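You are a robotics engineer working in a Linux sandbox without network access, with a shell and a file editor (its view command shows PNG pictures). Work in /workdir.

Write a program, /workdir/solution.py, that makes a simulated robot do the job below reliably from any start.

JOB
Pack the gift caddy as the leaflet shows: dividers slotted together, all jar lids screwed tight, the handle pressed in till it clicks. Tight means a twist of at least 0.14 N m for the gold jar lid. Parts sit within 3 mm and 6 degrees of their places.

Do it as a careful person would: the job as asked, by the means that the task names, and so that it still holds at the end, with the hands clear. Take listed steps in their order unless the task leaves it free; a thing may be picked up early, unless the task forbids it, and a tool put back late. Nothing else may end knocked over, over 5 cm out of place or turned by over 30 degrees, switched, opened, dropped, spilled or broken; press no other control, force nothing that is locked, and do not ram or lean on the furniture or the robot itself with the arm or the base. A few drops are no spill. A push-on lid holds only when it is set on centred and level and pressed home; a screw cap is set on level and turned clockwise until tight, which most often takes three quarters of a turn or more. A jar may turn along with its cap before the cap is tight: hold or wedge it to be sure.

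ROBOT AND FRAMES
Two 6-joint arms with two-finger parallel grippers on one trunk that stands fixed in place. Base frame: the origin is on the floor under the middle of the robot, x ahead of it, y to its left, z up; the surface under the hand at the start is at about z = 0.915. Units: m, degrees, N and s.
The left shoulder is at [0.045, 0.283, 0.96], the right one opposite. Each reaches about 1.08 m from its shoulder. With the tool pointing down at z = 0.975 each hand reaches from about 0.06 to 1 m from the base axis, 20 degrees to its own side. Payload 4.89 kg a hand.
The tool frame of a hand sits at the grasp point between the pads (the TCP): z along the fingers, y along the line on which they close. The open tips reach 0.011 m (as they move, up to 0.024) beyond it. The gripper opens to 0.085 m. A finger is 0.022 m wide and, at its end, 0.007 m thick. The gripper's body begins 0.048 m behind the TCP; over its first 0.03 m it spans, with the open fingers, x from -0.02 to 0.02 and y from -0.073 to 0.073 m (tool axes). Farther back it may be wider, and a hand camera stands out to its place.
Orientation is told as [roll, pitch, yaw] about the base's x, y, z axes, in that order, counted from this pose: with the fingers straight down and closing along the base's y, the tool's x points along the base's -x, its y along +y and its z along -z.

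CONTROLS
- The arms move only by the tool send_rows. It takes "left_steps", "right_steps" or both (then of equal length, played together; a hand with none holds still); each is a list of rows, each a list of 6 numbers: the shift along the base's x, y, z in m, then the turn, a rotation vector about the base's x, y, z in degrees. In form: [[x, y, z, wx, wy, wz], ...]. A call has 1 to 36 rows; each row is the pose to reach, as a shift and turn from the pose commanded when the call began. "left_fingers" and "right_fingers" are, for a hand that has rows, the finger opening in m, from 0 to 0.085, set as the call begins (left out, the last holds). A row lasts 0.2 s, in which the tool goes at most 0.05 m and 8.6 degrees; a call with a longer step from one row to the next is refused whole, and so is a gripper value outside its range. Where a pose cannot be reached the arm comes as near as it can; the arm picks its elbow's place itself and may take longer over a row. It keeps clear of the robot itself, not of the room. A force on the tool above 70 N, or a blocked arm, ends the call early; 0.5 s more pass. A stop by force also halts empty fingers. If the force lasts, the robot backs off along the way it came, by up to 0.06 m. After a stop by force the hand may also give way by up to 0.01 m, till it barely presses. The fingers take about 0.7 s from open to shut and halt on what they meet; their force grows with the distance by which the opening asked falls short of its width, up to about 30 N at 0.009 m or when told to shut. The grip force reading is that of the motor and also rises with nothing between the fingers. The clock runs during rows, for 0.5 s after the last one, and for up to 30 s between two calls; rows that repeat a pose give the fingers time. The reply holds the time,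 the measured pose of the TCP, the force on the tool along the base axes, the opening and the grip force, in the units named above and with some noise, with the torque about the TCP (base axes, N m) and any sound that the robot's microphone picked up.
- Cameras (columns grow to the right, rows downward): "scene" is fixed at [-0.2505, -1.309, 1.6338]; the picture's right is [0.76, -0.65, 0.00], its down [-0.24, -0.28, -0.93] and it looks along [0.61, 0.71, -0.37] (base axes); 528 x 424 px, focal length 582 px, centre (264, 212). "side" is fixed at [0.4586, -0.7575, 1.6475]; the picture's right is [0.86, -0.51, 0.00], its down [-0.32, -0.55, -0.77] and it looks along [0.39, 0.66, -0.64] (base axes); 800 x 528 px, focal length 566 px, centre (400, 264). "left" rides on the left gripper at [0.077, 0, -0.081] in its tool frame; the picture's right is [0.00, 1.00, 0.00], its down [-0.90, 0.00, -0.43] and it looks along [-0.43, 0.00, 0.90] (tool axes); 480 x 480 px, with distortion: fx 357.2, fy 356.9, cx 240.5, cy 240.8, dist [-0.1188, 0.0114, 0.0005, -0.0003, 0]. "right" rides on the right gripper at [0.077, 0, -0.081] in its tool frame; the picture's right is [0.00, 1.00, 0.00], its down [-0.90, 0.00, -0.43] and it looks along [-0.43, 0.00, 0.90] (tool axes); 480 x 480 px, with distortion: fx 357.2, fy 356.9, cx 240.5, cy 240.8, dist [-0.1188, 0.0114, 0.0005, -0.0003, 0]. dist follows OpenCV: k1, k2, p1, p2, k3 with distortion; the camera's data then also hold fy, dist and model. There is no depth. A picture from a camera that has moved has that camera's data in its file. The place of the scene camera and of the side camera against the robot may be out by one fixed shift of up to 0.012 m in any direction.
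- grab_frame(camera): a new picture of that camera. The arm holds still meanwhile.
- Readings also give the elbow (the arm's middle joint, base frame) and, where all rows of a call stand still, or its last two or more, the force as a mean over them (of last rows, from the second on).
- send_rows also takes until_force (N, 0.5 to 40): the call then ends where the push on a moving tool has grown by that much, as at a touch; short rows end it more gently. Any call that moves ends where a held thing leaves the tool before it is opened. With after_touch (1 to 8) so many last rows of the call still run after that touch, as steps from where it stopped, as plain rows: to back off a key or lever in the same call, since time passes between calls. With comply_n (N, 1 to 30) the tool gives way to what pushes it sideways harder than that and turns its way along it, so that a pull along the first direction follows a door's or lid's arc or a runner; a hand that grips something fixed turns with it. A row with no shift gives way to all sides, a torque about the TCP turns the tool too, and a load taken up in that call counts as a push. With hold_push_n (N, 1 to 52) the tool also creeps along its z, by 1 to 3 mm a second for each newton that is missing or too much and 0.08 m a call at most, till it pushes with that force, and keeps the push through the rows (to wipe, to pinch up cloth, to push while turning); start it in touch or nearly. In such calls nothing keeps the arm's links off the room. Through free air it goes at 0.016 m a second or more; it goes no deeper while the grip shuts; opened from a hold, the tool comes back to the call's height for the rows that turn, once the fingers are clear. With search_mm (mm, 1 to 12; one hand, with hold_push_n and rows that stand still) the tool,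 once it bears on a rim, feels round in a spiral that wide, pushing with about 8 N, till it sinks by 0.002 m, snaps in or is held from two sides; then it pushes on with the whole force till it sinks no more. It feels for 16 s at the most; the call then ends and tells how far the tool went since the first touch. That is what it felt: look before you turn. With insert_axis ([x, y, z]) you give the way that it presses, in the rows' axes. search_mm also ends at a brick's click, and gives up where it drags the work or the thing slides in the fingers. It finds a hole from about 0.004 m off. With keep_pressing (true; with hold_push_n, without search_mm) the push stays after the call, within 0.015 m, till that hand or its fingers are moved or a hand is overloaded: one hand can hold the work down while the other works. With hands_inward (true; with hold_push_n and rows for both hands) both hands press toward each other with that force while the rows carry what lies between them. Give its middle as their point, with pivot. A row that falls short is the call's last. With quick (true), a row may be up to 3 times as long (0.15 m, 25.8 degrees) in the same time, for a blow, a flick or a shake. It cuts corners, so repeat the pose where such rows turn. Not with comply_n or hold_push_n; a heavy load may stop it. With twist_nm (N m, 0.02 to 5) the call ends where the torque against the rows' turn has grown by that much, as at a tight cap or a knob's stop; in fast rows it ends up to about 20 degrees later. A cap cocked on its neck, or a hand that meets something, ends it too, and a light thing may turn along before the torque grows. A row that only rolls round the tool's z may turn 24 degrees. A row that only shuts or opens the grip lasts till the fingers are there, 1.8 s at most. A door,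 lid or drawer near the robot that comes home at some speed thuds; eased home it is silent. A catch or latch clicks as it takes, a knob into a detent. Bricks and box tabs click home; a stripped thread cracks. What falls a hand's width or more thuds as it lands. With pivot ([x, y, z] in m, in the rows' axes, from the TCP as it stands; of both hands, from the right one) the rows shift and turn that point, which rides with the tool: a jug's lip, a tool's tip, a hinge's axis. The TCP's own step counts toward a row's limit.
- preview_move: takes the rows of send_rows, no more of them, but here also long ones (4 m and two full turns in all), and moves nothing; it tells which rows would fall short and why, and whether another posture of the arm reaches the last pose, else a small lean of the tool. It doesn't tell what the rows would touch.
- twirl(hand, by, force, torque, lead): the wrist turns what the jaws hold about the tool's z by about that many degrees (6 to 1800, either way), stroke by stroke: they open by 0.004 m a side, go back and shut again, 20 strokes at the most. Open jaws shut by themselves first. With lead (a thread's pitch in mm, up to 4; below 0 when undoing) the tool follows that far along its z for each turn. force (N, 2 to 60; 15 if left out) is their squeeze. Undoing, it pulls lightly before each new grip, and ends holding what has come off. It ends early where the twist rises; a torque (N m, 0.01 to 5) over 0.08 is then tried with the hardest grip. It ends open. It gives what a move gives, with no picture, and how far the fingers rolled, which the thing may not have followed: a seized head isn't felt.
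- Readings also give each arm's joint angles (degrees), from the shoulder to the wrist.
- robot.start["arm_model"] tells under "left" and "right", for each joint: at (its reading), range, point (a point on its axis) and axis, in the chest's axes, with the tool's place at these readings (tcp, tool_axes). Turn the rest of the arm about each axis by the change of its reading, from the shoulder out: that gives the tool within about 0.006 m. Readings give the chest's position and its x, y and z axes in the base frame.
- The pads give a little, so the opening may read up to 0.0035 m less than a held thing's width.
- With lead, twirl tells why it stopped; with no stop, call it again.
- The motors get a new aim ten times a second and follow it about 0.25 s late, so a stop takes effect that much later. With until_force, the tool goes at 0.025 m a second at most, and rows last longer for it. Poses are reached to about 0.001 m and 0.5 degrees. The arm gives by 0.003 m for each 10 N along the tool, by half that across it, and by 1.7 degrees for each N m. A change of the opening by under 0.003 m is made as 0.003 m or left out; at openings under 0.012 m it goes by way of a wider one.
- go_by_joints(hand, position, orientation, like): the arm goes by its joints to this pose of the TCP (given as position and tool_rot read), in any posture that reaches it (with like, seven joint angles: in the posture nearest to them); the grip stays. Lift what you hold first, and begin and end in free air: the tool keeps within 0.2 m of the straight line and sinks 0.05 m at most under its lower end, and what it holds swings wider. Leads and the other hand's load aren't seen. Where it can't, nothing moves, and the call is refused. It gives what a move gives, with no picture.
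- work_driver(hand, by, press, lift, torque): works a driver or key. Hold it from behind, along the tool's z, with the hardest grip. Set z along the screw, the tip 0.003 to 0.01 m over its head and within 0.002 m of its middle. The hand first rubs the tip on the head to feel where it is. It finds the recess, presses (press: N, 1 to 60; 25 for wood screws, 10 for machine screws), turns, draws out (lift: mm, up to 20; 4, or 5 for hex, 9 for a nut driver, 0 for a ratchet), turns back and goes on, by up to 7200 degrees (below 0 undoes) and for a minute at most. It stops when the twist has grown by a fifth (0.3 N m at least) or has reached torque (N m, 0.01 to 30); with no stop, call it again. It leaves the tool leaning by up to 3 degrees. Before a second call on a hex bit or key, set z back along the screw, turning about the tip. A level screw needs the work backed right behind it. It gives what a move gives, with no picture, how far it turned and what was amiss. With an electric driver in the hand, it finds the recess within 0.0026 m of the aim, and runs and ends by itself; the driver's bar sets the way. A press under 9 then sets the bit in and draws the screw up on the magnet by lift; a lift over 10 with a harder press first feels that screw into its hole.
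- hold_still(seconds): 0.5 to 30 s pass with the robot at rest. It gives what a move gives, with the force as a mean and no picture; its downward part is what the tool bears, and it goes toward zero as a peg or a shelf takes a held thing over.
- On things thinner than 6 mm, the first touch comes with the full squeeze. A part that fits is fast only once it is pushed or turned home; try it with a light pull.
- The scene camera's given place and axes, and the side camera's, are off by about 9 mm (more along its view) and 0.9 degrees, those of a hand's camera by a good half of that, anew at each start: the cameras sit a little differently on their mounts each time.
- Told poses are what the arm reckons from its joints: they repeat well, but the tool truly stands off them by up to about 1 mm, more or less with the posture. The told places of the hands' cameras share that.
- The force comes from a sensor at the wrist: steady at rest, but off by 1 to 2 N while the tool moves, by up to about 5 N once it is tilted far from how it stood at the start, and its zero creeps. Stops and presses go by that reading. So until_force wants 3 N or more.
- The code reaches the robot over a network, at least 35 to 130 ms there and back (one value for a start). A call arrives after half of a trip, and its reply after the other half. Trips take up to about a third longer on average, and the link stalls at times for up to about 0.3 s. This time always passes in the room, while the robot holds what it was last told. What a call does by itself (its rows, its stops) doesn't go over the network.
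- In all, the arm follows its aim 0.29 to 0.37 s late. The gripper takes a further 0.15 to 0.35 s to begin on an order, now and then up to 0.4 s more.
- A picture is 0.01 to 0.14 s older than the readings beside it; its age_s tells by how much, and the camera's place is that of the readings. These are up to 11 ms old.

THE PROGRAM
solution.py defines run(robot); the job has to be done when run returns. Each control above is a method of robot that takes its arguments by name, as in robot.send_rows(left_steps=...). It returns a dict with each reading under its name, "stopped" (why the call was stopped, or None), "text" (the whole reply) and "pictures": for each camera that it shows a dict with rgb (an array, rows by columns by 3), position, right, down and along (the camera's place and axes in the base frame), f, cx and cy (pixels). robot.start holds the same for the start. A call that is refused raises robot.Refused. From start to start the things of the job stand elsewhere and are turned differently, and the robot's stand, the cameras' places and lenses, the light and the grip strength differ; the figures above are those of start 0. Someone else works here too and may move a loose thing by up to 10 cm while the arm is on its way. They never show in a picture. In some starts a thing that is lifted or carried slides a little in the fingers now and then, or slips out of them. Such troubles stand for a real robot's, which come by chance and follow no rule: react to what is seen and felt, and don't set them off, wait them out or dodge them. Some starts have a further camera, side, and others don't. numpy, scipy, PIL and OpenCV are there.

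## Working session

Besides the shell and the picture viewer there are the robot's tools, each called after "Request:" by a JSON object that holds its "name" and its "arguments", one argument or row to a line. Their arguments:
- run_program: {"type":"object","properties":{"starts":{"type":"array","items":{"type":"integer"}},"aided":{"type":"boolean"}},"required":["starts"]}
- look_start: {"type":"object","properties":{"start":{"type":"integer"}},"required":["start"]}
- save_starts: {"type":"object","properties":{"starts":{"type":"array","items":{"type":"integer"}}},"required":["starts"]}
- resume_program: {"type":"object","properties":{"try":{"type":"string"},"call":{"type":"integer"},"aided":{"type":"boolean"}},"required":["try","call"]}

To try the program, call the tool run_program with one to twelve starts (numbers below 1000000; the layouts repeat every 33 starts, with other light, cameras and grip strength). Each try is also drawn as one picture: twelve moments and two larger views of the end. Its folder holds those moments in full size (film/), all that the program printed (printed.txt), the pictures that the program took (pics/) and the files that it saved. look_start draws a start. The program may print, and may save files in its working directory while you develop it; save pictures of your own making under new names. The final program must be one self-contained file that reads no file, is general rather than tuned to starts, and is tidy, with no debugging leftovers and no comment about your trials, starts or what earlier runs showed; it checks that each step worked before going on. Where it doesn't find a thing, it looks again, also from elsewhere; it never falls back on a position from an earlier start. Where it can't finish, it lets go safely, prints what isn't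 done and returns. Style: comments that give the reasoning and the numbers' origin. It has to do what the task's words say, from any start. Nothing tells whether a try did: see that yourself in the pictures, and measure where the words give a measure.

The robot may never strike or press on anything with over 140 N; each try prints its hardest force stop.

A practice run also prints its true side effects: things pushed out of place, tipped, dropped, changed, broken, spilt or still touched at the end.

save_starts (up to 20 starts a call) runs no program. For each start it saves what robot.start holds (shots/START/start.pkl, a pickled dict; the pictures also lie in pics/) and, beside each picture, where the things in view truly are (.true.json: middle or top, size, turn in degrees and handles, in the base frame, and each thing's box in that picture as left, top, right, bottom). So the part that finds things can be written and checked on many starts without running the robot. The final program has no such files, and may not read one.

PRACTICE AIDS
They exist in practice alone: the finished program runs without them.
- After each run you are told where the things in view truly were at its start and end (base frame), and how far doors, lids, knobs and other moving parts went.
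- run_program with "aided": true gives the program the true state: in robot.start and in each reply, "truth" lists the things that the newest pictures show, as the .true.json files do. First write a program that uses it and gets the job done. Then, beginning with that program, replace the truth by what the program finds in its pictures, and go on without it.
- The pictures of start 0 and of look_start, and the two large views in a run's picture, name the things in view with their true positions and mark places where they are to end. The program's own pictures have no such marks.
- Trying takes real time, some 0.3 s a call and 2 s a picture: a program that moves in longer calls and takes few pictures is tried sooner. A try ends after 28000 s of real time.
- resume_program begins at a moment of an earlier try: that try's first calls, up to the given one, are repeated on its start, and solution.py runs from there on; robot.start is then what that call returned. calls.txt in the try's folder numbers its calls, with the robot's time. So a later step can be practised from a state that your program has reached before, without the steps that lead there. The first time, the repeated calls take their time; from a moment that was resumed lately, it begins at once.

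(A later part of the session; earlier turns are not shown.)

```bash
cd /workdir && cat dev/p80_hands.py
```

```text
# ---------------------------------------------------------------------------------------------
# Taking, carrying and setting down
# ---------------------------------------------------------------------------------------------

LOW = BOARD + 0.025         # a load this high passes the board's clips and the tray's edge
WRIST = vec(0, 0, -0.08)    # the widest part of the hand, in the tool frame
TIGHT = 35.0                # the cost of a plan whose fingers have to push something 6 mm aside

Plan = namedtuple("Plan", "arm hold goal")


class Hands(Scene):
    def obstacles(self, *but):
        return np.concatenate([np.zeros((0, 3))] + [o.solid() for o in self.known() if o not in but])

    def room(self, arm, pose, width, points, floor=COUNTER):
        """Distance from the hand and the wrist at a pose to the nearest of the points, or 4 mm more
        than to the floor, whose height is known well. The wrist's housing is 0.066 m in radius."""
        hand = hand_shape(round(1000 * width))
        near = pose.local(points[np.linalg.norm(points - pose([0, 0, -0.05]), axis=1) < 0.135])
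        gaps = [pose(hand.hull)[:, 2].min() - floor + 0.004, *hand.distance(near)]
        for end in arm.posture(pose)[2] if slant(pose) > 30 else ():
            gaps.append(np.linalg.norm(points - end, axis=1).min(initial=end[2] - COUNTER) - 0.066 - 0.015)
        return min(gaps)

    def crowding(self, *args):
        """A cost that starts where less than 6 mm of room are left."""
        return (max(0.006 - self.room(*args), 0) / 0.002) ** 2

    def plan(self, part, holds, goals, arms=None, limit=TIGHT):
        """Chooses the arm, the hold and one of the part's equivalent goals: within reach, as upright
        as may be, and with room for the hand both where it is taken and where it is let go.
        Gives None if that costs more than the limit."""
        points, floor = self.obstacles(part, part.jar), min(part.lowest(part.pose), BOARD)
        takes, ends = [], {}
        for arm, hold in itertools.product(arms or self.arms.values(), holds):
            at = part.pose @ hold.pose
            if slant(at) < 65.5 and arm.reaches(at) and arm.reaches(at.moved(0.025 * UP)):
                shy = sum(12 * np.exp(-np.sum((at(WRIST) - p) ** 2) / 0.05 ** 2) for p in part.blocked)
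                awkward = (arm.posture(at)[1] / 100) ** 2 + (4 * at.R[2, 1]) ** 2 + 3 * (arm is not self.arm_for(at.p))
                takes.append((hold.cost + shy + awkward + slant(at) / 8, arm, hold))
        best = limit, None, None, None
        downs = np.array([goal.R[2] for goal in goals])
        for cost, arm, hold in sorted(takes, key=lambda take: take[0]):
            if cost < best[0]:
                cost += self.crowding(arm, part.pose @ hold.pose, hold.width + 0.016, points, floor)
            # Only a divider that is handed over ends up in a level hand.
            for k in np.flatnonzero(downs @ hold.pose.R[:, 2] < (0.1 if holds is part.edges else -0.5)) if cost < best[0] else ():
                at = goals[k] @ hold.pose
                key = arm.name, *np.round(at.p, 3), *np.round(at.R.ravel(), 2)     # round parts repeat them
                if key not in ends:
                    reached = arm.reaches(at) and arm.reaches(at.moved(0.1 * UP))
                    ends[key] = ((arm.posture(at)[1] / 130) ** 2 + (slant(at) / 30) ** 2
                                 + self.crowding(arm, at, hold.width + 0.006, points) if reached else np.inf)
                best = min(best, (cost + ends[key], arm, hold, goals[k]), key=lambda b: b[0])
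        say(best[1] and ("plan", part.name, round(best[0], 2), best[1].name, np.round(np.r_[yaw_and_lean((part.pose @ best[2].pose).R)]), np.round(np.r_[yaw_and_lean((best[3] @ best[2].pose).R)]), round(best[3].tilt)))
        return Plan(*best[1:]) if best[1] else None

    def travel(self, arm, goal, fingers=None):
        """Takes the empty hand up, across and down."""
        if np.linalg.norm((goal.p - arm.p)[:2]) > 0.01 or arm.aim.gap(goal)[1] > 10:
            self.rise(arm)
            arm.go(arm.within_reach(goal.moved(max(OVER_ALL - goal.p[2], 0) * UP)), fingers=fingers)
        if arm.aim.gap(goal)[0] > 0.001 or arm.aim.gap(goal)[1] > 1:
            arm.go(goal, fingers=fingers)

    def carry(self, arm, place, by=None):
        """Takes the load to a place, by way of another if one is given, and only as high as the
        things on the way call for, so that a slip would be a short fall."""
        part, points = arm.load, self.obstacles(arm.load)
        goal, turned = place @ arm.held.inverse, (by or place) @ arm.held.inverse

        def at_height(pose, z):
            return arm.within_reach(Pose([*pose.p[:2], z], pose.R))

        def clear(pose):
            at = pose @ arm.held
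            near = at.local(points[np.linalg.norm(points - at(part.body.middle), axis=1) < part.body.radius + 0.02])
            return min([1.0, *part.body.distance(near)]) > 0.012 and self.room(arm, pose, arm.gripped, points, BOARD) > 0.008

        def needed(pose):
            z = pose.p[2] + LOW - part.lowest(pose @ arm.held)
            while not clear(at_height(pose, z)) and z < OVER_ALL + 0.08:
                z += 0.005
            return z

        # It turns only after a third of the way, clear of what stands behind the parts.
        stops = [arm.aim, arm.aim.moved((turned.p - arm.aim.p) / 3), turned] + [goal] * (by is not None)
        stops = [Pose([*stop.p[:2], arm.aim.p[2]], stop.R) for stop in stops]
        track = [arm.aim] + [pose for a, b in zip(stops, stops[1:]) for pose in arm.line(a, b, step=0.025)]
        heights = [needed(pose) for pose in track]
        corners = [arm.aim, *[at_height(pose, max(heights[max(k - 1, 0):k + 2])) for k, pose in enumerate(track)], goal]
        poses = []
        for a, b in zip(corners, corners[1:]):
            steep = abs(a.p[2] - b.p[2]) > 0.012
            poses += arm.line(a, b, step=0.016) if steep or a.gap(b)[1] > 8 or a.gap(b)[0] > 0.04 else [b]
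        arm.arrive(goal, arm.follow(poses))

    def grip(self, arm, part, hold):
        """Comes down on the part along the fingers and shuts them."""
        at = part.pose @ hold.pose
        arm.fingers(hold.width + 0.016)
        # A flat divider leaves the tips only 3 mm, so they feel for the counter beside it.
        flat = any(hold is edge for edge in part.edges)
        late = tip_reach(hold.width) - tip_reach(hold.width + 0.016)        # what they stretch by in shutting
        deepest = at.moved(flat * (late + 0.003) * at.R[:, 2])
        if (arm.feel(at.moved(-0.025 * at.R[:, 2]), 0.02, 5) is not None
                or arm.feel(at, 0.004) is not None and arm.pose.gap(at)[0] > 0.002):
            part.blocked.append(at(WRIST))
            raise Trouble(f"the way to the {part.name} is blocked")
        if flat:
            arm.feel(deepest, 0.001)
            say("floor", (arm.p - at.p) * 1000)
            arm.go(arm.pose.moved(-(late - 0.0005) * at.R[:, 2]))
        # Asking for 9 mm less gives the full squeeze; an edge gets the least there is.
        arm.gripped = arm.fingers(max(hold.width - (0.004 if flat else 0.012), 0))
        say("grip", part.name, arm.gripped, "t", self.link.reply["t"])
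        if not max(hold.width - 0.0045, 0.0012) < arm.gripped < hold.width + 0.003:
            arm.fingers(hold.width + 0.016)
            raise Trouble(f"the {part.name} could not be gripped")
        arm.load, arm.held, part.origin = part, arm.pose.inverse @ part.pose, part.pose
        # The pads draw the part into their middle and square to them.
        square = hold.pose.inverse
        if any(hold is usual for usual in part.holds) and part.shape is HANDLE:
            square = Pose(square.p * [1, 0, 1], tool(yaw_and_lean(hold.pose.R)[0]).T)
        arm.held = square.moved((arm.held.p - square.p) * [0, 0, 1])

    def take(self, part, plan, giver=None):
        """Grips the part as planned, after a fresh look at it."""
        if plan is None:
            raise Trouble(f"there is no room to take the {part.name}")
        arm, hold, _ = plan
        if not giver and (part.pose.p - self.other(arm).p)[1] * arm.side < 0.3:
            self.stand_aside(self.other(arm))
        at = part.pose @ hold.pose
        over = at.moved(max(0.1, OVER_ALL - 0.025 - at.p[2]) * UP)
        self.travel(arm, arm.within_reach(over.moved(-0.025 * at.R[:, 2] * [1, 1, 0])), OPEN)
        views = [arm.picture()]
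        # One view tells height and tilt poorly, so these are kept unless the part leans on something.
        rise, tilt = (0.0002, 0.05) if np.abs(part.pose.R[2]).max() > 0.9995 else (0.002, 3)
        more = [self.hand_cover(giver)] if giver else []
        pose, rating = self.rate_widely(part, part.pose, views, (0.003, 0.003, rise, tilt, tilt, 2), more, tries=8)
        note(part, pose, rating, "hover")
        if rating < 0.8 * part.enough:
            raise Trouble(f"the {part.name} is not where it was")
        if part.slim and pose.tilt < 35:
            pose = pose.moved((part.pose.p - pose.p) @ pose.R[:, 0] * pose.R[:, 0])     # nor does it show its ends well
        part.pose = pose
        self.grip(arm, part, hold)
        part.mirages, part.blocked = [], []
        return plan

    def release(self, arm):
        """Opens the fingers by 3 mm a side, which fits between the packed parts, and backs off."""
        arm.let_go(max(arm.gripped + 0.007, 0.014))
        arm.go(arm.pose.moved(-0.025 * arm.R[:, 2]), step=0.01)

    def set_down(self, arm, place):
        """Sets the load down on the counter or the board and lets go of it there."""
        self.carry(arm, place.moved((LOW + 0.005 - COUNTER) * UP))
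        goal = place @ arm.held.inverse
        spare = goal(hand_shape(round(1000 * arm.gripped)).hull)[:, 2].min() - COUNTER - 0.002
        if arm.feel(goal.moved(max(0.006, -spare) * UP), 0.005) is None:
            arm.feel(goal.moved(max(-0.012, -spare) * UP), 0.0015)
        self.release(arm)
        self.rise(arm)

    def see_load(self, arm, views):
        """Measures how the load sits in the hand. The pads leave it free only to slide between
        them and to swing about the line on which they close. The pictures tell that to about
        2 mm and 2.5 degrees (1 degree for a long part), so less than that counts as nothing."""
        part, more = arm.load, [self.hand_cover(arm)]
        pads = Pose(arm.pose([0, 0, tip_reach(arm.width) - 0.007]), arm.R)
        pose, rating = self.rate_widely(part, part.pose, views, (0.001, 0.0003, 0.005, 0.1, 6, 0.1), more, pads, 12)
        if part.slim:
            pose = lengthwise(part.shape, pose, views, self.covers(part, pose) + more, 0.012)
        if rating < 0.12:
            raise Trouble(f"the {part.name} does not sit right in the hand")
        change = pose @ part.pose.inverse
        (x, _, z), swing = pads.local(change(pads.p)), rotvec(change.R) @ arm.R[:, 1]
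        say("held", part.name, f"r={rating:.2f}", np.round([1000 * x, 1000 * z, swing], 1))
        if abs(swing) > (1.3 if part.slim else 3.5) or np.hypot(x, z) > 0.003:
            part.pose = varied(part.pose, pads, vec(x, 0, z, 0, swing, 0))
        elif part.slim:
            part.pose = varied(part.pose, pads, vec(x, 0, z, 0, 0, 0))
        note(part, part.pose, rating, "held")
        arm.held = arm.pose.inverse @ part.pose

    def free_spot(self, arm, part):
        """The nearest place with room all round on the arm's side of the bare strip of counter."""
        points = self.obstacles(part)
        spots = [vec(x, arm.side * y, COUNTER) for x in (0.56, 0.62) for y in (0.26, 0.32, 0.38)]
        return min(spots, key=lambda spot: np.linalg.norm(spot - part.pose.p)
                   + 10 * max(0.1 - np.linalg.norm(points - spot, axis=1).min(), 0))

    def set_right(self, part):
        """Sets a part that cannot be packed as it lies on its foot at a free spot. The hand turns it
        by 120 degrees at most, so from upside down it is let go where it topples further: a lid
        and the handle onto their foot, all else onto its side."""
        nearer = self.arm_for(part.pose.p)
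        halfway = {LID: (55, 63), HANDLE: (45,), LONG: (30, 150), SHORT: (30, 150)}.get(part.shape, (90,))
        for angle, arm in itertools.product((0, *halfway), (nearer, self.other(nearer))):
            spot = self.free_spot(arm, part) + 0.008 * UP * bool(angle)
            goals = [Pose(spot, about_z(yaw)) @ part.tipped(angle) @ spin
                     for yaw in range(0, 360, 20) for spin in part.spins()[:None if angle else 1]]
            plan = self.plan(part, part.rescues, goals, [arm])
            if plan:
                break
        arm, _, goal = self.take(part, plan)
        self.set_down(arm, goal)
        if angle:
            self.find(part)
        else:
            part.pose = Pose([*part.pose.p[:2], COUNTER], about_z(part.pose.yaw))

    def meetings(self, giver):
        """Where a divider is handed over: beside the caddy, within reach of the taking hand from
        above, and high enough for the wrist of the giving hand, which is level, to clear the counter."""
        return [Pose([0.57, -giver.side * 0.2, 1.10], about_z(yaw)) for yaw in (-90, 90)]

    def hand_over(self, part, plan, goals):
        """Takes a divider that lies flat by its edges, and holds it upright for the other hand to
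        take by its faces."""
        giver, _, meeting = self.take(part, plan)
        self.stand_aside(self.other(giver))
        self.carry(giver, meeting.turned([0, 90, 0], meeting.p))
        giver.go(meeting @ giver.held.inverse)
        holds = [hold for hold in part.holds if hold.pose.p[0] * np.sign(part.pose.local(giver.p)[0]) < -0.02]
        plan = self.take(part, self.plan(part, holds, goals, [self.other(giver)]), giver)
        giver.let_go(0.06)
        giver.go(giver.aim.moved(-0.08 * giver.R[:, 2]), step=0.02)
        giver.go(Pose(giver.aim.p + [0, giver.side * 0.3, 0.08], giver.aim.R))
        self.stand_aside(giver)
        part.origin = Pose(self.free_spot(plan.arm, part), about_z(part.pose.yaw))
        return plan

    def pick_up(self, part, goals):
        """Gets the part into a hand the right way up for one of the goals, however it lies."""
        for _ in range(3):
            plan, giver = self.plan(part, part.holds, goals), self.arm_for(part.pose.p)
            if plan:
                break
            plan = part.edges and self.plan(part, part.edges, self.meetings(giver), [giver])
            if plan:
                return self.hand_over(part, plan, goals)
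            self.set_right(part)
        return self.take(part, plan or None)
```

```bash
cd /workdir && cat dev/p90_job.py; cat dev/z_dev.py; cat build.sh; cat dev/x9.py dev/x0.py
```

```text
# ---------------------------------------------------------------------------------------------
# The job
# ---------------------------------------------------------------------------------------------

class Job(Hands):
    def fetch_caddy(self):
        """Brings the caddy to where both arms reach it. Its heart is turned away from the robot, which
        puts the jars' row next to the tray: jars and lids then need not pass over anything."""
        caddy, goal = self.caddy, Pose(WORK_SPOT, about_z(90))
        arm = self.take(caddy, self.plan(caddy, caddy.holds, [goal])).arm
        hold = arm.held.inverse
        arm.go(arm.pose.moved(0.02 * UP), step=0.01)
        # It is turned only once it is well clear of the leaflet and the parts.
        arm.go(Pose(WORK_SPOT + 0.02 * UP, caddy.pose.R) @ hold, step=0.02)
        arm.go(goal.moved(0.02 * UP) @ hold)
        arm.feel(goal.moved(-0.002 * UP) @ hold, 0.002, 6)
        self.release(arm)
        self.rise(arm)
        self.watch(self.other(arm), WORK_SPOT)
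        view = self.other(arm).picture()
        caddy.pose, rating = self.rate_widely(caddy, goal, [view], (0.005, 0.005, 0.001, 0.1, 0.1, 3), [self.hand_cover(arm)], tries=6)
        note(caddy, caddy.pose, rating, "placed")
        if rating < caddy.enough or self.heart_first(caddy.pose, [view]) is not caddy.pose:
            raise Trouble("the caddy is not at the work spot the right way round")

    def doorstep(self, part, place):
        """Where a load comes to before it goes in over the caddy's far wall, the shortest way to
        its place; None for one that is over the caddy already."""
        caddy = self.caddy.pose
        if (np.abs(caddy.local(part.pose.p)[:2]) < CADDY.hi.max(0)[:2]).all():
            return None
        away = caddy.R[:, 1] * np.sign(caddy.R[0, 1])
        return place.moved((CADDY.hi[:, 1].max() + 0.02 - ((place(part.body.hull) - caddy.p) @ away).min()) * away)

    def line_up(self, arm, seat, wait):
        """Takes the load to where it waits over its seat, and corrects for how it and the caddy
        are seen there. Gives the pose of the tool with the load seated."""
        part = arm.load
        for _ in range(3):
            place = self.caddy.pose @ seat @ wait
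            if np.linalg.norm((part.pose.p - place.p)[:2]) > 0.02:
                if (arm.p - place.p)[1] * arm.side > 0.05:
                    self.watch(self.other(arm), place.p)
                else:
                    self.stand_aside(self.other(arm))
                self.carry(arm, place, self.doorstep(part, place))
            else:
                arm.go(place @ arm.held.inverse, step=0.01)
            self.see_load(arm, self.see_caddy(arm, place.p, both=True))
            miss, twist = part.pose.gap(self.caddy.pose @ seat @ wait)
            if miss < 0.005 and twist < 3:
                break
        arm.go(self.caddy.pose @ seat @ wait @ arm.held.inverse)
        return self.caddy.pose @ seat @ arm.held.inverse

    def lower(self, arm, home, slack, force):
        """Feels the load down to its seat, and tells whether it got there. Where it stops on an
        edge more than `slack` short of that, it is tried again 1.5 mm to each side."""
        x, y, _ = 0.0015 * (home @ arm.held).R.T
        for shift in (0 * x, x, -x, y, -y):
            aim = home.moved(shift)
            if shift.any():
                arm.go(arm.aim.moved(0.004 * UP))
            arm.go(Pose([*aim.p[:2], arm.aim.p[2]], aim.R))
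            if arm.p[2] < aim.p[2] + slack + 0.006 or arm.feel(aim.moved((slack + 0.003) * UP), 0.003, force) is None:
                arm.feel(aim.moved(-0.006 * UP), 0.001, force)
            say("down", (arm.p - home.p) * 1000, arm.force)
            if arm.p[2] - home.p[2] < slack:
                return True
        return False

    def put(self, part):
        """Takes a part to its seat and leaves it there. Gives the arm that did it."""
        # How high it waits (the caddy's rim is 42 mm over its floor, a fork 18 mm deep), how far
        # short of its seat it may stop, and the push that tells. A lid meets its thread 2 mm up,
        # and its jar's rim 9.5 mm up; the handle meets its catches 5 mm up; the dividers rub in their slots.
        height, slack, force = {LID: (0.025, 0.0065, 4), HANDLE: (0.03, 0.009, 5), LONG: (0.056, 0.004, 7),
                                SHORT: (0.056, 0.004, 7)}.get(part.shape, (0.056, 0.005, 4))
        shift = (self.caddy.pose.local(part.jar.pose.p) - part.jar.seat.p) * [1, 1, 0] if part.jar else 0
        goals = [self.caddy.pose @ seat.moved(shift) for seat in part.seats()]
        arm, _, goal = self.pick_up(part, goals)
        self.link.snapped = False
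        seat = self.caddy.pose.inverse @ goal
        for _ in range(3):
            # The long divider has only 1 mm to spare between the uprights, so it comes in askew.
            home = self.line_up(arm, seat, Pose(height * UP, about_z(35 if part.shape is LONG else 0)))
            if part.shape is LONG:
                arm.go(home.moved(0.05 * UP).turned([0, 0, 13], self.caddy.pose.p))
                arm.path(home.moved(0.047 * UP), sweep_step=1.5, until_force=5)
            if self.lower(arm, home, slack, force):
                if part.shape in (LID, HANDLE):
                    arm.press(10)       # sets it level
                    say("first", (arm.p - home.p) * 1000, arm.force, arm.torque)
                self.release(arm)
                part.pose, part.packed = self.caddy.pose @ seat, True
                return arm
            arm.go(Pose([*arm.aim.p[:2], home.p[2] + height], arm.aim.R), step=0.005)
        raise Trouble(f"the {part.name} does not go down to its place")

    def tighten(self, arm, lid):
        """Screws the lid down with the finger tips on its top. The push holds the jar fast on the
        caddy's floor, and no finger has to pass between the jar and its neighbours."""
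        width, points = 0.028, self.obstacles(lid, lid.jar)
        top = vec(*lid.pose.p[:2], (self.caddy.pose @ lid.seat).p[2] + LID.height + tip_reach(width))
        free = [yaw for yaw in range(-120, 121, 10) if arm.reaches(Pose(top, tool(yaw)))
                and self.room(arm, Pose(top, tool(yaw)), width, points) > 0.004]
        span, first = max(((next(n for n in range(0, 110, 10) if yaw - n - 10 not in free or n == 100), yaw)
                           for yaw in free), default=(0, 0))
        if span < 20:
            raise Trouble(f"there is no room to turn {lid.name}")
        start = Pose(top, tool(first))
        self.travel(arm, start.moved(0.03 * UP), width)
        for _ in range(int(700 / span) + 3):
            arm.go(start.moved(0.009 * UP), fingers=width)
            if arm.feel(start.moved(-0.007 * UP), 0.001) is None or arm.p[2] > top[2] + 0.0048:
                lid.packed = lid.turned > 0
                raise Trouble(f"{lid.name} does not sit on its jar")
            say("touch", (arm.p - top) * 1000)
            # The thread starts under a light push. The jar's foot holds about 0.009 N m for each
            # newton of push, and 0.2 N m is asked for, to be well over the task's 0.14.
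            force = 14 if lid.turned < 140 else 32 if lid.turned < 420 else 45
            stopped = arm.press(force, span, twist_nm=0.2)
            stroke = first - yaw_and_lean(arm.R)[0]
            lid.turned += stroke
            say("stroke", (arm.p - top) * 1000, stroke, arm.force, arm.width)
            arm.go(arm.pose.moved(0.008 * UP), step=0.004)
            if stopped and stroke < 10 and lid.turned > 140:        # a fresh stroke gets nowhere
                lid.tight = True
                return
        raise Trouble(f"{lid.name} does not get tight")

    def press_home(self, arm, handle):
        """Presses on the middle of the handle with shut fingers, harder each time, till it clicks."""
        yaws = sorted((self.caddy.pose.yaw + k for k in (0, 180)), key=lambda yaw: abs(wrap(yaw - yaw_and_lean(arm.R)[0])))
        top = Pose(self.caddy.pose(handle.seat.p + 0.014 * UP) + tip_reach(0) * UP, tool(yaws[0]))
        self.travel(arm, top.moved(0.03 * UP), 0)
        if arm.feel(top.moved(-0.004 * UP), 0.001) is None or arm.p[2] > top.p[2] + 0.009:
            handle.packed = False
            raise Trouble("the handle does not lie in its forks")
        say("top", (arm.p - top.p) * 1000, arm.force)
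        for force in (20, 35, 52):              # push fits take up to 45 N
            if not self.link.snapped:
                arm.press(force)
                say("pressed", force, (arm.p - top.p) * 1000, arm.force, self.link.snapped)
        arm.go(arm.pose.moved(0.02 * UP), step=0.004)
        if not self.link.snapped:
            raise Trouble("the handle has not clicked")

    def inspect(self, arm, part):
        """Looks at a packed part from nearly straight above. That it is down on the floor has been
        felt; what the picture tells well is its place across the floor and its turn."""
        # The camera, 77 mm beside the fingers, looks toward the caddy's middle to see most of it.
        outward = part.seat.p[0] if abs(part.seat.p[0]) > 0.05 else arm.R[:, 0] @ self.caddy.pose.R[:, 0]
        R = tool(self.caddy.pose.yaw + (180 if outward > 0 else 0))
        self.travel(arm, Pose([*(part.pose.p - 0.045 * R[:, 0])[:2], max(OVER_ALL, part.pose.p[2] + 0.12)], R), OPEN)
        own = self.see_caddy(arm, part.pose.p, both=False)[0]
        pose, rating = self.rate_widely(part, part.pose, [own], (0.003, 0.003, 0.001, 0.1, 0.1, 3), tries=8)
        note(part, pose, rating, "packed")
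        if rating < 0.2:
            part.packed = part.turned > 0
            raise Trouble(f"the {part.name} is not at its place")
        part.pose = Pose([*pose.p[:2], (self.caddy.pose @ part.seat).p[2]], about_z(pose.yaw))

    def settle(self, arm, part):
        """Checks the part at its place. The picture is good to about 0.7 mm, so from 1.8 of the
        task's 3 mm on, the part is slid back; where the fingers have to squeeze past other parts
        for that, only from 2.7 mm on. The slots and forks leave the long parts no such play."""
        for slides in range(5):
            self.inspect(arm, part)
            goal = min((self.caddy.pose @ seat for seat in part.seats()), key=lambda seat: seat.gap(part.pose)[1])
            goal = Pose(goal.p, goal.R if part.period else part.pose.R)
            miss, twist = part.pose.gap(goal)
            say("seat error", (part.pose.p - goal.p) * 1000, twist)
            if part.slim or (miss < 0.0018 and twist < 3.5):
                return
            within = miss < 0.0027 and twist < 5.4
            plan = slides < 4 and self.plan(part, part.holds, [goal], [arm], 6 if within else TIGHT)
            if not plan and within:
                return
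            if not plan:
                raise Trouble(f"the {part.name} does not stay at its place")
            self.travel(arm, (part.pose @ plan.hold.pose).moved(0.04 * UP))
            self.grip(arm, part, plan.hold)
            arm.go(goal @ plan.hold.pose, step=0.001)
            self.release(arm)
            if part.jar:
                part.jar.pose = Pose([*goal.p[:2], part.jar.pose.p[2]], part.jar.pose.R)

    def work_on(self, part):
        if not self.caddy.sure:
            self.find(self.caddy)
        if not (part.sure or part.packed):
            self.find(part)
        if part is self.caddy:
            return self.fetch_caddy()
        if part.packed:
            arm = self.arms["right"]
            self.stand_aside(self.other(arm))
        else:
            arm = self.put(part)
        if part.shape is LID and not part.tight:
            self.inspect(arm, part)
            self.tighten(arm, part)
        if part.shape is HANDLE and not self.link.snapped:
            self.press_home(arm, part)
        return self.settle(arm, part)

    def free_hands(self):
        """Puts back what a hand still holds, and takes both hands up."""
        for arm in self.arms.values():
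            with contextlib.suppress(Trouble):
                if arm.load and not arm.load.packed:
                    self.set_down(arm, arm.load.origin)
            with contextlib.suppress(Trouble):
                if arm.load:        # it is let go only where it rests on something
                    arm.feel(arm.pose.moved(-0.2 * UP), 0.004)
                    self.release(arm)
            with contextlib.suppress(Trouble):
                if arm.p[2] < OVER_ALL - 0.002:
                    arm.fingers(arm.width + 0.007)
                    self.rise(arm)
            with contextlib.suppress(Trouble):
                if arm.p[2] < OVER_ALL - 0.002:     # where the robot itself is in the way, this leads out
                    arm.feel(arm.aside, 0.02, 10)

    def persist(self, work, *args):
        """Does a step, and after a mishap frees the hands and starts it over. Gives what went wrong
        last, or None once it has worked. Pictures with nothing to fit to raise a ValueError."""
        for _ in range(6):
            try:
                work(*args)
                return None
            except (Trouble, ValueError) as trouble:
                fault = str(trouble)
                say("TROUBLE", repr(trouble), "t", self.link.reply["t"])
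                self.free_hands()
                for part in args:
                    part.sure = False
        return fault

    def attempt(self, part):
        """Works on a part, provided that what it rests on is done."""
        lacking = [o.name for o in (self.caddy, part.jar) if o and o is not part and not o.done]
        part.fault = f"the {lacking[0]} is not at its place" if lacking else self.persist(self.work_on, part)
        part.done = part.fault is None

    def begin(self):
        for arm in self.arms.values():
            self.calibrate(arm)
        self.survey()

    def sequence(self):
        """The leaflet's order. Before the handle covers them, all that later parts may have nudged
        are checked once more."""
        *contents, handle = self.parts
        again = [part for part in contents[:-1] if part.shape in (TIN, BOTTLE, LID)]
        return [self.caddy, *contents, *again, handle]

    def end(self):
        for arm in self.arms.values():
            self.persist(lambda: self.stand_aside(arm))
        undone = [f"{part.name} ({part.fault})" for part in [self.caddy, *self.parts] if not part.done]
        print("Not done: " + "; ".join(undone) if undone else "The caddy is packed.")


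def run(robot):
    job = Job(robot)
    fault = job.persist(job.begin)
    if fault:
        print(f"Nothing is packed: {fault}")
    else:
        for part in job.sequence():
            job.attempt(part)
        job.end()

# ---- development wrapper ----
MAXT=12
import pickle, os, time, traceback, copyreg
np.set_printoptions(precision=4, suppress=True, linewidth=170)
class _Robot:
    def __init__(s, r): s.r=r; s.start=r.start; s.Refused=r.Refused; s.n=0; s.truth={}; s.take(r.start)
    def take(s, rep):
        if 'truth' in rep: s.truth=rep['truth']
    def __getattr__(s, name):
        def f(**k):
            s.n+=1; rep=getattr(s.r,name)(**k); s.take(rep)
            _C.write(f"#{s.n} {name} { {a:(len(b) if 'steps' in a else b) for a,b in k.items()} }\n{rep.get('text','')[:1500]}\n"); _C.flush()
            if rep.get('stopped'): say('  STOP', rep['stopped'][:200])
            for l in rep.get('text','').splitlines():
                if any(w in l.lower() for w in ('sound','heard')): say('  SOUND', l[:200])
            return rep
        return f
_L=open('log.txt','w'); _C=open('replies.txt','w'); _R=None
_T=[0,0]; MAXP=6
class _Skip(Exception): pass
def say(*w):
    if w[0] is None: return
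    if isinstance(w[0],tuple): w=w[0]
    if w[0]=='TROUBLE' and 'ValueError' in w[1]: _L.write(traceback.format_exc()[-1500:])
    if w[0]=='TROUBLE' and '(test)' not in str(w[1]):
        _T[0]+=1; _T[1]+=1
        if _T[1]>MAXP: _L.write('SKIP '+str(w)+'\n'); _L.flush(); raise _Skip()
        if _T[0]>MAXT: _L.write('ABORT '+str(w)+'\n'); _L.flush(); raise RuntimeError('too many troubles')
    _L.write(f"#{_R.n} "+' '.join(f'{x:.4f}' if isinstance(x,float) else str(x) for x in w)+'\n'); _L.flush()
_KEY={'lid':'lid','cocoa':'cocoa','tea':'tea t','long':'long','short':'short'}
def note(part,pose,rating,tag=''):
    if pose is None: return say(tag,part.name,'none')
    k=part.name.split()[0]; c=pose(part.shape.middle); err=''
    ts=[t for t in _R.truth if _KEY.get(k,k) in t['name']]
    if ts:
        t=min(ts,key=lambda t:np.linalg.norm(c[:2]-t['centre'][:2]))
        err=f"err {np.round((c-t['centre'])*1000,1)} {wrap(pose.yaw-t['yaw'],part.period or 360):.1f} tilt {t['tilt']}"
    say(tag,part.name,f'r={rating:.2f}',np.round(pose.p,4),f'{pose.yaw:.1f} t{pose.tilt:.1f}',err)
def lidnote(c):
    say('   ',*[f"{t['name'][:9]} {np.round((t['centre']-c)*1000)} y{t['yaw']} t{t['tilt']}" for t in _R.truth if ('jar' in t['name']) and np.linalg.norm(c[:2]-t['centre'][:2])<.02])
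def _picture(self):
    shot=self.link.robot.grab_frame(camera=self.name)["pictures"][self.name]
    pickle.dump(dict(shot=shot,p=self.p,R=self.R,width=self.width,arm=self.name,mount=self.mount,gain=self.gain,truth=_R.truth),open(f'v{_R.n:04d}.pkl','wb'))
    return View(shot,self)
Arm.picture=_picture
DROPS={}
_follow=Arm.follow
def _follow2(self,poses,fingers=None,**o):
    part=self.load
    if part is not None and DROPS.get(part.name) and len(poses)>14 and not o:
        f=DROPS[part.name].pop(0)
        if f is not None:
            k=int(f*len(poses)) if f>=0 else len(poses)+int(f); k=max(k,5)
            _follow(self,poses[:k-3]); self.load=None; w=self.width
            _follow(self,poses[k-3:k+1],w+0.012); part.pose=self.pose@self.held; self.fingers(0)
            raise Trouble(f'the {part.name} was dropped (test) at {k}/{len(poses)}')
    return _follow(self,poses,fingers,**o)
Arm.follow=_follow2
def _state(job):
    return dict(arms={n:(a.mount,a.gain) for n,a in job.arms.items()},model=job.link.robot.start['arm_model'],chest=job.link.robot.start['chest position'],
                parts=[{k:((v.p,v.R) if isinstance(v,Pose) else v) for k,v in vars(p).items() if k in('pose','packed','done','turned','tight','sure')} for p in [job.caddy,*job.parts]],reply={k:v for k,v in job.link.reply.items() if k!='pictures'})
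def run(robot):
    global _R
    _R=R=_Robot(robot); first=0
    if RESUME:
        S=pickle.load(open(RESUME,'rb')); R.start={**S['reply'],**R.start,'arm_model':S['model'],'chest position':S['chest']}; R.n=S['n']; first=S['step']
    job=Job(R)
    if RESUME:
        for n,(m,g) in S['arms'].items(): job.arms[n].mount,job.arms[n].gain=m,g
        for p,d in zip([job.caddy,*job.parts],S['parts']):
            p.sure=d['pose'] is not None
            for k,v in d.items(): setattr(p,k,Pose(*v) if k=='pose' and v is not None else v)
    try:
        for i,step in enumerate([lambda: job.persist(job.begin),*[lambda p=p: job.attempt(p) for p in job.sequence()],job.end]):
            if i<first: continue
            if i>=LAST: break
            pickle.dump({**_state(job),'n':R.n,'step':i},open(f's{i}.pkl','wb')); say('==== step',i,'t',job.link.reply.get('t'),'cpu',round(time.process_time()))
            _T[1]=0
            try: step()
            except _Skip: job.free_hands()
    except Exception:
        say(traceback.format_exc()[-900:]); print(traceback.format_exc()[-200:])
#!/bin/bash
# build.sh [final | LAST [RESUME] [EXTRA]]
cd /workdir
if [ "$1" = final ]; then cat dev/p[0-9]*.py | grep -v -E '^\s*(say|note)\(' | python -c "import sys,re;print(re.sub(r'\n{4,}','\n\n\n',sys.stdin.read()).strip())" > solution.py; else
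(cat dev/p[0-9]*.py; echo "LAST=${1:-99}; RESUME='$2'"; cat dev/z_dev.py; [ -n "$3" ] && cat $3) > solution.py; fi
python -c "import ast;ast.parse(open('solution.py').read())"
MAXT=12; MAXP=5
DROPS.update({'lid 1':[-1],'lid 2':[-3],'lid 3':[0.5],'lid 4':[-6],'handle':[-3]})
MAXT=9; MAXP=5
```

```bash
cd /workdir && ls runs | tail -8 && cat lg.sh && awk -F'[# ]' '$2>=320' runs/027_start111/log.txt | cut -c1-190 | head -150
```

```text
023_start0
024_start0
025_start0
026_start100
026_start102
026_start105
026_start109
027_start111
#!/bin/bash
cat /workdir/runs/$1*/log.txt | grep -v -e 'side caddy' -e 'own caddy' -e 'force on the tool changed' -e ' miss ' | cut -c1-${2:-150}
#321 own caddy r=0.75 [0.5862 0.0289 0.9169] 89.9 t0.0 err [ 0.3 -0.1  1.2] -0.1 tilt 0
#321 packed blueberry jar r=0.46 [0.6173 0.058  0.9257] 41.0 t0.0 err [ 0.3  0.  -0.8] 93.0 tilt 0
#321 seat error [ 0.6862 -0.8762  0.    ] 0.0000
#321 ==== step 13 t 774.9000 cpu 70
#321 plan mint jar 0.2400 right [10. -0.  0.  0.] [-30.  -0.   0.   0.] 0
#323 hover mint jar r=0.43 [ 0.8216 -0.1694  0.924 ] -0.0 t0.0 err [ 0.6  0.6 -3.5] 81.0 tilt 0
#327 grip mint jar 0.0400 t 789.5000
#331 own caddy r=0.53 [0.5862 0.0291 0.9168] 90.1 t0.0 err [0.3 0.1 1.1] 0.1 tilt 0
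#332 side caddy r=0.54 [0.5857 0.0286 0.9163] 89.9 t0.0 err [-0.3 -0.3  0.6] -0.1 tilt 0
#332 held mint jar r=0.48 [ 1.8 -2.3 -0.2]
#332 held mint jar r=0.48 [0.6169 0.1195 0.9805] -40.0 t0.2 err [ 1.  -0.5 -3. ] 81.0 tilt 0
#336   STOP stopped in row 15 (right hand): the force on the tool changed by as much as was asked; the commanded pose now lies on the row's line, as far along as the tool got
#336 down [ 0.4026 -0.1265 -1.3634] [-0.4 -1.1  0.9]
#341 own caddy r=0.76 [0.5864 0.0291 0.9167] 89.9 t0.1 err [0.5 0.  1. ] -0.1 tilt 0
#341 packed mint jar r=0.50 [0.6166 0.1205 0.9257] -35.5 t0.2 err [ 0.6  0.4 -0.8] 86.5 tilt 0
#341 seat error [-0.3538  1.0961  0.    ] 0.0000
#341 ==== step 14 t 819.4000 cpu 71
#341 plan lid 1 0.0900 right [-20.   0.   0.  -0.] [30.  0.  0. -0.] 0
#344 hover lid 1 r=0.73 [ 0.7497 -0.1808  0.924 ] -0.0 t0.0 err [0.7 0.2 0.3] 81.0 tilt 0
#348 grip lid 1 0.0462 t 835.0000
#352 TROUBLE Trouble('the lid 1 was dropped (test) at 31/32') t 847.4000
#361 rivals [(0.03, 0, -31), (0.04, 180, -28), (0.29, 160, 39), (0.31, 21, 33), (0.29, 162, 38), (0.39, 23, 44), (0.41, 12, 45), (0.29, 140, 41), (0.02, 180, -48), (0.04, 0, -17), (0.38, 21,
#361 rivals [(0.43, 12, 48), (0.83, 0, -99), (0.47, 180, -99)]
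#361  lid 1 r=0.43 [ 0.6163 -0.0648  0.9874] 31.4 t11.8 err [-0.3 -1.7  5.6] 62.4 tilt 0
#387 rivals [(0.69, 0, 838)]
#387  caddy r=0.69 [0.5862 0.0283 0.915 ] 90.0 t0.0 err [ 0.2 -0.7 -0.7] -0.0 tilt 0
#387 rivals [(0.84, 0, 197), (0.57, 180, 182), (0.58, 180, 182), (0.83, 0, 196)]
#387 rivals [(0.84, 0, 197), (0.83, 0, 197), (0.58, 180, 181)]
#387  lid 1 r=0.84 [ 0.7605 -0.2498  0.924 ] -0.1 t0.0 err [0.5 0.2 0.3] 80.9 tilt 0
#387 rivals [(0.81, 0, 184)]
#387  lid 2 r=0.81 [ 0.7389 -0.1116  0.924 ] 0.0 t0.0 err [-0.1  0.4  0.3] 81.0 tilt 0
#387 rivals [(0.8, 0, 159)]
#387  lid 3 r=0.80 [ 0.7706 -0.3456  0.924 ] 0.0 t0.0 err [ 10.6 -95.6   0.3] 81.0 tilt 0
#387 rivals [(0.23, 9, 8)]
#387  lid 4 r=0.23 [0.9728 0.0998 0.9179] 178.5 t9.5 err [233.8 210.7  -5.9] -100.5 tilt 0
#387 rivals [(0.73, 0, 395)]
#387  handle r=0.73 [ 0.9909 -0.2046  0.924 ] 102.1 t0.0 
#387 plan lid 1 0.0100 right [-0.  0.  0. -0.] [30. -0. -0.  0.] 0
#390 hover lid 1 r=0.53 [ 0.7606 -0.2499  0.924 ] -0.1 t0.0 err [0.6 0.1 0.3] 80.9 tilt 0
#394 grip lid 1 0.0459 t 935.9000
#397 own caddy r=0.40 [0.5861 0.0287 0.915 ] 89.9 t0.0 err [ 0.1 -0.3 -0.7] -0.1 tilt 0
#398 side caddy r=0.57 [0.5858 0.0282 0.9154] 89.9 t0.0 err [-0.2 -0.8 -0.3] -0.1 tilt 0
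#398 held lid 1 r=0.64 [-0.  -0.5 -1.4]
#398 held lid 1 r=0.64 [ 0.6166 -0.0629  1.0042] 29.8 t0.2 err [-0.4  0.2 -0.5] 80.8 tilt 0
#401   STOP stopped in row 7 (right hand): the force on the tool changed by as much as was asked; the commanded pose now lies on the row's line, as far along as the tool got
#401 down [ 0.1743 -0.159  14.6859] [-0.6 -0.1  1.6]
#404   STOP stopped in row 4 (right hand): the force on the tool changed by as much as was asked; the commanded pose now lies on the row's line, as far along as the tool got
#404 down [ 1.0743  0.741  14.9859] [-0.6 -0.5  1.2]
#407   STOP stopped in row 4 (right hand): the force on the tool changed by as much as was asked; the commanded pose now lies on the row's line, as far along as the tool got
#407 down [-1.5257 -0.159  14.7859] [-0.8 -0.1  0.7]
#410   STOP stopped in row 4 (right hand): the force on the tool changed by as much as was asked; the commanded pose now lies on the row's line, as far along as the tool got
#410 down [-0.9257  1.041  14.8859] [-0.9 -0.3  0.8]
#413   STOP stopped in row 4 (right hand): the force on the tool changed by as much as was asked; the commanded pose now lies on the row's line, as far along as the tool got
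#413 down [ 0.8743 -1.659  14.6859] [-0.4 -1.  -0.3]
#416 own caddy r=0.40 [0.5862 0.0285 0.9155] 89.9 t0.1 err [ 0.2 -0.4 -0.2] -0.1 tilt 0
#417 side caddy r=0.59 [0.5858 0.0281 0.9155] 89.9 t0.0 err [-0.2 -0.8 -0.2] -0.1 tilt 0
#417 held lid 1 r=0.66 [ 0.1 -0.8 -0.8]
#417 held lid 1 r=0.66 [ 0.6164 -0.0626  1.0051] 29.8 t0.2 err [ 0.4 -0.6 23.4] 60.8 tilt 0
#420   STOP stopped in row 6 (right hand): the force on the tool changed by as much as was asked; the commanded pose now lies on the row's line, as far along as the tool got
#420 down [ 0.0142  0.1815 14.8834] [-0.8 -1.3  0.8]
#423   STOP stopped in row 4 (right hand): the force on the tool changed by as much as was asked; the commanded pose now lies on the row's line, as far along as the tool got
#423 down [ 1.5142  0.9815 14.6834] [-1.5 -0.4  0.2]
#426   STOP stopped in row 4 (right hand): the force on the tool changed by as much as was asked; the commanded pose now lies on the row's line, as far along as the tool got
#426 down [-0.8858 -1.3185 14.5834] [-0.4 -0.3 -0.5]
#429   STOP stopped in row 4 (right hand): the force on the tool changed by as much as was asked; the commanded pose now lies on the row's line, as far along as the tool got
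#429 down [-0.9858  2.0815 14.4834] [-0.1 -0.4  0.8]
#432   STOP stopped in row 4 (right hand): the force on the tool changed by as much as was asked; the commanded pose now lies on the row's line, as far along as the tool got
#432 down [ 0.8142 -1.7185 14.6834] [-1.1 -0.8  1.1]
#435 own caddy r=0.44 [0.5861 0.0286 0.9156] 89.9 t0.1 err [ 0.1 -0.3 -0.1] -0.1 tilt 0
#436 side caddy r=0.60 [0.5858 0.0281 0.9155] 89.9 t0.1 err [-0.2 -0.8 -0.2] -0.1 tilt 0
#436 held lid 1 r=0.67 [ 0.2 -0.4 -1.1]
#436 held lid 1 r=0.67 [ 0.6167 -0.0626  1.0055] 30.3 t0.4 err [ 0.7 -0.6 23.8] 61.3 tilt 0
#439   STOP stopped in row 7 (right hand): the force on the tool changed by as much as was asked; the commanded pose now lies on the row's line, as far along as the tool got
#439 down [-0.0279  0.0656 14.6258] [-0.5 -0.9  1.3]
#442   STOP stopped in row 4 (right hand): the force on the tool changed by as much as was asked; the commanded pose now lies on the row's line, as far along as the tool got
#442 down [ 1.6721  0.7656 14.5258] [-0.9  0.6  0.8]
#445   STOP stopped in row 4 (right hand): the force on the tool changed by as much as was asked; the commanded pose now lies on the row's line, as far along as the tool got
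#445 down [-1.1279 -0.6344 14.8258] [-1.5  0.   0.7]
#448   STOP stopped in row 4 (right hand): the force on the tool changed by as much as was asked; the commanded pose now lies on the row's line, as far along as the tool got
#448 down [-0.8279  0.8656 14.3258] [-0.6 -1.  -0.1]
#451   STOP stopped in row 4 (right hand): the force on the tool changed by as much as was asked; the commanded pose now lies on the row's line, as far along as the tool got
#451 down [ 0.1721 -0.7344 14.5258] [-0.2 -1.1  1.2]
#452 TROUBLE Trouble('the lid 1 does not go down to its place') t 1011.5000
#455   STOP stopped in row 7 (right hand): the force on the tool changed by as much as was asked; the commanded pose now lies on the row's line, as far along as the tool got
#465 rivals [(0.87, 0, 101), (0.49, 180, 83), (0.49, 180, 83), (0.86, 0, 99)]
#465 rivals [(0.86, 0, 101), (0.86, 0, 101), (0.48, 180, 81)]
#465  lid 1 r=0.86 [ 0.761  -0.2498  0.924 ] -0.0 t0.0 err [-0.   0.2  0.3] 80.0 tilt 0
#465 plan lid 1 0.0100 right [-0.  0.  0. -0.] [30. -0.  0.  0.] 0
#468 hover lid 1 r=0.50 [ 0.7612 -0.25    0.924 ] 0.0 t0.0 err [0.2 0.  0.3] 80.0 tilt 0
#472 grip lid 1 0.0459 t 1057.3000
#475 own caddy r=0.49 [0.5861 0.0287 0.9156] 89.9 t0.1 err [ 0.1 -0.2 -0.1] -0.1 tilt 0
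#476 side caddy r=0.57 [0.586  0.028  0.9155] 89.9 t0.1 err [-0.  -0.9 -0.2] -0.1 tilt 0
#476 held lid 1 r=0.63 [ 0.6 -0.6 -1.7]
#476 held lid 1 r=0.63 [ 0.6165 -0.0626  1.0049] 29.8 t0.1 err [ 0.4  0.4 -0.8] 80.8 tilt 0
#479   STOP stopped in row 7 (right hand): the force on the tool changed by as much as was asked; the commanded pose now lies on the row's line, as far along as the tool got
#479 down [ 0.0953 -0.1574 14.5997] [-0.7 -1.4  0.4]
#482   STOP stopped in row 4 (right hand): the force on the tool changed by as much as was asked; the commanded pose now lies on the row's line, as far along as the tool got
#482 down [ 0.9953  0.2426 14.6997] [-0.6 -0.7  0.6]
#485   STOP stopped in row 4 (right hand): the force on the tool changed by as much as was asked; the commanded pose now lies on the row's line, as far along as the tool got
#485 down [-0.9047 -0.4574 14.6997] [-0.1 -0.7  0.4]
#488   STOP stopped in row 4 (right hand): the force on the tool changed by as much as was asked; the commanded pose now lies on the row's line, as far along as the tool got
#488 down [-0.7047  1.7426 14.6997] [-0.3 -0.8  0.7]
#491   STOP stopped in row 4 (right hand): the force on the tool changed by as much as was asked; the commanded pose now lies on the row's line, as far along as the tool got
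#491 down [ 0.6953 -2.1574 14.4997] [-0.2 -0.7  0.4]
#494 own caddy r=0.42 [0.5861 0.0287 0.9154] 90.0 t0.1 err [ 0.1 -0.2 -0.3] -0.0 tilt 0
#495 side caddy r=0.57 [0.586  0.028  0.9154] 89.9 t0.1 err [-0.  -0.9 -0.3] -0.1 tilt 0
#495 held lid 1 r=0.63 [ 0.6 -0.7 -1.2]
#495 held lid 1 r=0.63 [ 0.6154 -0.0615  1.0053] 30.3 t0.3 err [ 0.4  0.5 -0.4] 80.3 tilt 0
#498   STOP stopped in row 7 (right hand): the force on the tool changed by as much as was asked; the commanded pose now lies on the row's line, as far along as the tool got
#498 down [ 0.1251  0.2719 14.7211] [-0.7 -0.8  1.1]
#501   STOP stopped in row 4 (right hand): the force on the tool changed by as much as was asked; the commanded pose now lies on the row's line, as far along as the tool got
#501 down [ 1.6251  0.7719 14.7211] [-1.1 -0.7  0.8]
#504   STOP stopped in row 4 (right hand): the force on the tool changed by as much as was asked; the commanded pose now lies on the row's line, as far along as the tool got
#504 down [-1.2749 -0.6281 14.6211] [-0.5 -0.7  0.9]
#507   STOP stopped in row 4 (right hand): the force on the tool changed by as much as was asked; the commanded pose now lies on the row's line, as far along as the tool got
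#507 down [-0.9749  1.3719 14.9211] [-0.7 -1.   1. ]
#510   STOP stopped in row 4 (right hand): the force on the tool changed by as much as was asked; the commanded pose now lies on the row's line, as far along as the tool got
#510 down [ 1.0251 -1.3281 14.6211] [-1.3 -1.2  1.1]
#513 own caddy r=0.42 [0.5861 0.0289 0.9154] 89.9 t0.1 err [ 0.1 -0.1 -0.3] -0.1 tilt 0
#514 side caddy r=0.58 [0.586  0.0281 0.9155] 89.9 t0.0 err [-0.  -0.9 -0.2] -0.1 tilt 0
#514 held lid 1 r=0.63 [ 0.6 -0.6 -1.3]
#514 held lid 1 r=0.63 [ 0.6162 -0.0626  1.005 ] 29.8 t0.0 err [ 0.2 -0.6 23.3] 60.8 tilt 0
#517   STOP stopped in row 7 (right hand): the force on the tool changed by as much as was asked; the commanded pose now lies on the row's line, as far along as the tool got
#517 down [-0.3219 -0.3285 14.4094] [-0.9 -1.5  0.3]
#520   STOP stopped in row 4 (right hand): the force on the tool changed by as much as was asked; the commanded pose now lies on the row's line, as far along as the tool got
#520 down [ 1.5781  0.7715 14.6094] [-0.5 -1.4  0.8]
#523   STOP stopped in row 4 (right hand): the force on the tool changed by as much as was asked; the commanded pose now lies on the row's line, as far along as the tool got
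#523 down [-1.1219 -0.8285 14.5094] [-1.4 -0.9  0.6]
#526   STOP stopped in row 4 (right hand): the force on the tool changed by as much as was asked; the commanded pose now lies on the row's line, as far along as the tool got
#526 down [-0.9219  1.6715 14.5094] [-1.1 -1.3  0.6]
#529   STOP stopped in row 4 (right hand): the force on the tool changed by as much as was asked; the commanded pose now lies on the row's line, as far along as the tool got
#529 down [ 1.2781 -0.7285 14.4094] [-0.4 -1.2  0.8]
#530 TROUBLE Trouble('the lid 1 does not go down to its place') t 1133.1000
#533   STOP stopped in row 8 (right hand): the force on the tool changed by as much as was asked; the commanded pose now lies on the row's line, as far along as the tool got
#543 rivals [(0.83, 0, 98), (0.5, 180, 84), (0.49, 180, 81), (0.84, 0, 97)]
#543 rivals [(0.83, 0, 98), (0.83, 0, 98), (0.5, 180, 85)]
#543  lid 1 r=0.83 [ 0.76   -0.2502  0.924 ] -0.0 t0.0 err [ 0.  -0.2  0.3] 81.0 tilt 0
#543 plan lid 1 0.0100 right [-0.  0.  0. -0.] [30. -0. -0.  0.] 0
#546 hover lid 1 r=0.61 [ 0.76  -0.25   0.924] -0.0 t0.0 err [0.  0.  0.3] 81.0 tilt 0
#550 grip lid 1 0.0459 t 1178.8000
#553 own caddy r=0.43 [0.5861 0.0287 0.9155] 89.9 t0.1 err [ 0.1 -0.2 -0.2] -0.1 tilt 0
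#554 side caddy r=0.58 [0.5858 0.0282 0.9157] 89.9 t0.1 err [-0.2 -0.8 -0. ] -0.1 tilt 0
#554 held lid 1 r=0.64 [ 0.6 -0.8 -1.1]
#554 held lid 1 r=0.64 [ 0.6168 -0.0621  1.0051] 29.6 t0.1 err [ 0.7 -0.1 23.4] 60.6 tilt 0
#557   STOP stopped in row 7 (right hand): the force on the tool changed by as much as was asked; the commanded pose now lies on the row's line, as far along as the tool got
#557 down [-0.1962 -0.2093 14.4796] [-1.1 -1.   1. ]
#560   STOP stopped in row 4 (right hand): the force on the tool changed by as much as was asked; the commanded pose now lies on the row's line, as far along as the tool got
#560 down [ 1.7038  0.8907 14.6796] [-1.1 -1.9  1. ]
#563   STOP stopped in row 4 (right hand): the force on the tool changed by as much as was asked; the commanded pose now lies on the row's line, as far along as the tool got
#563 down [-1.0962 -0.3093 14.3796] [-1.1 -0.8  0.7]
```

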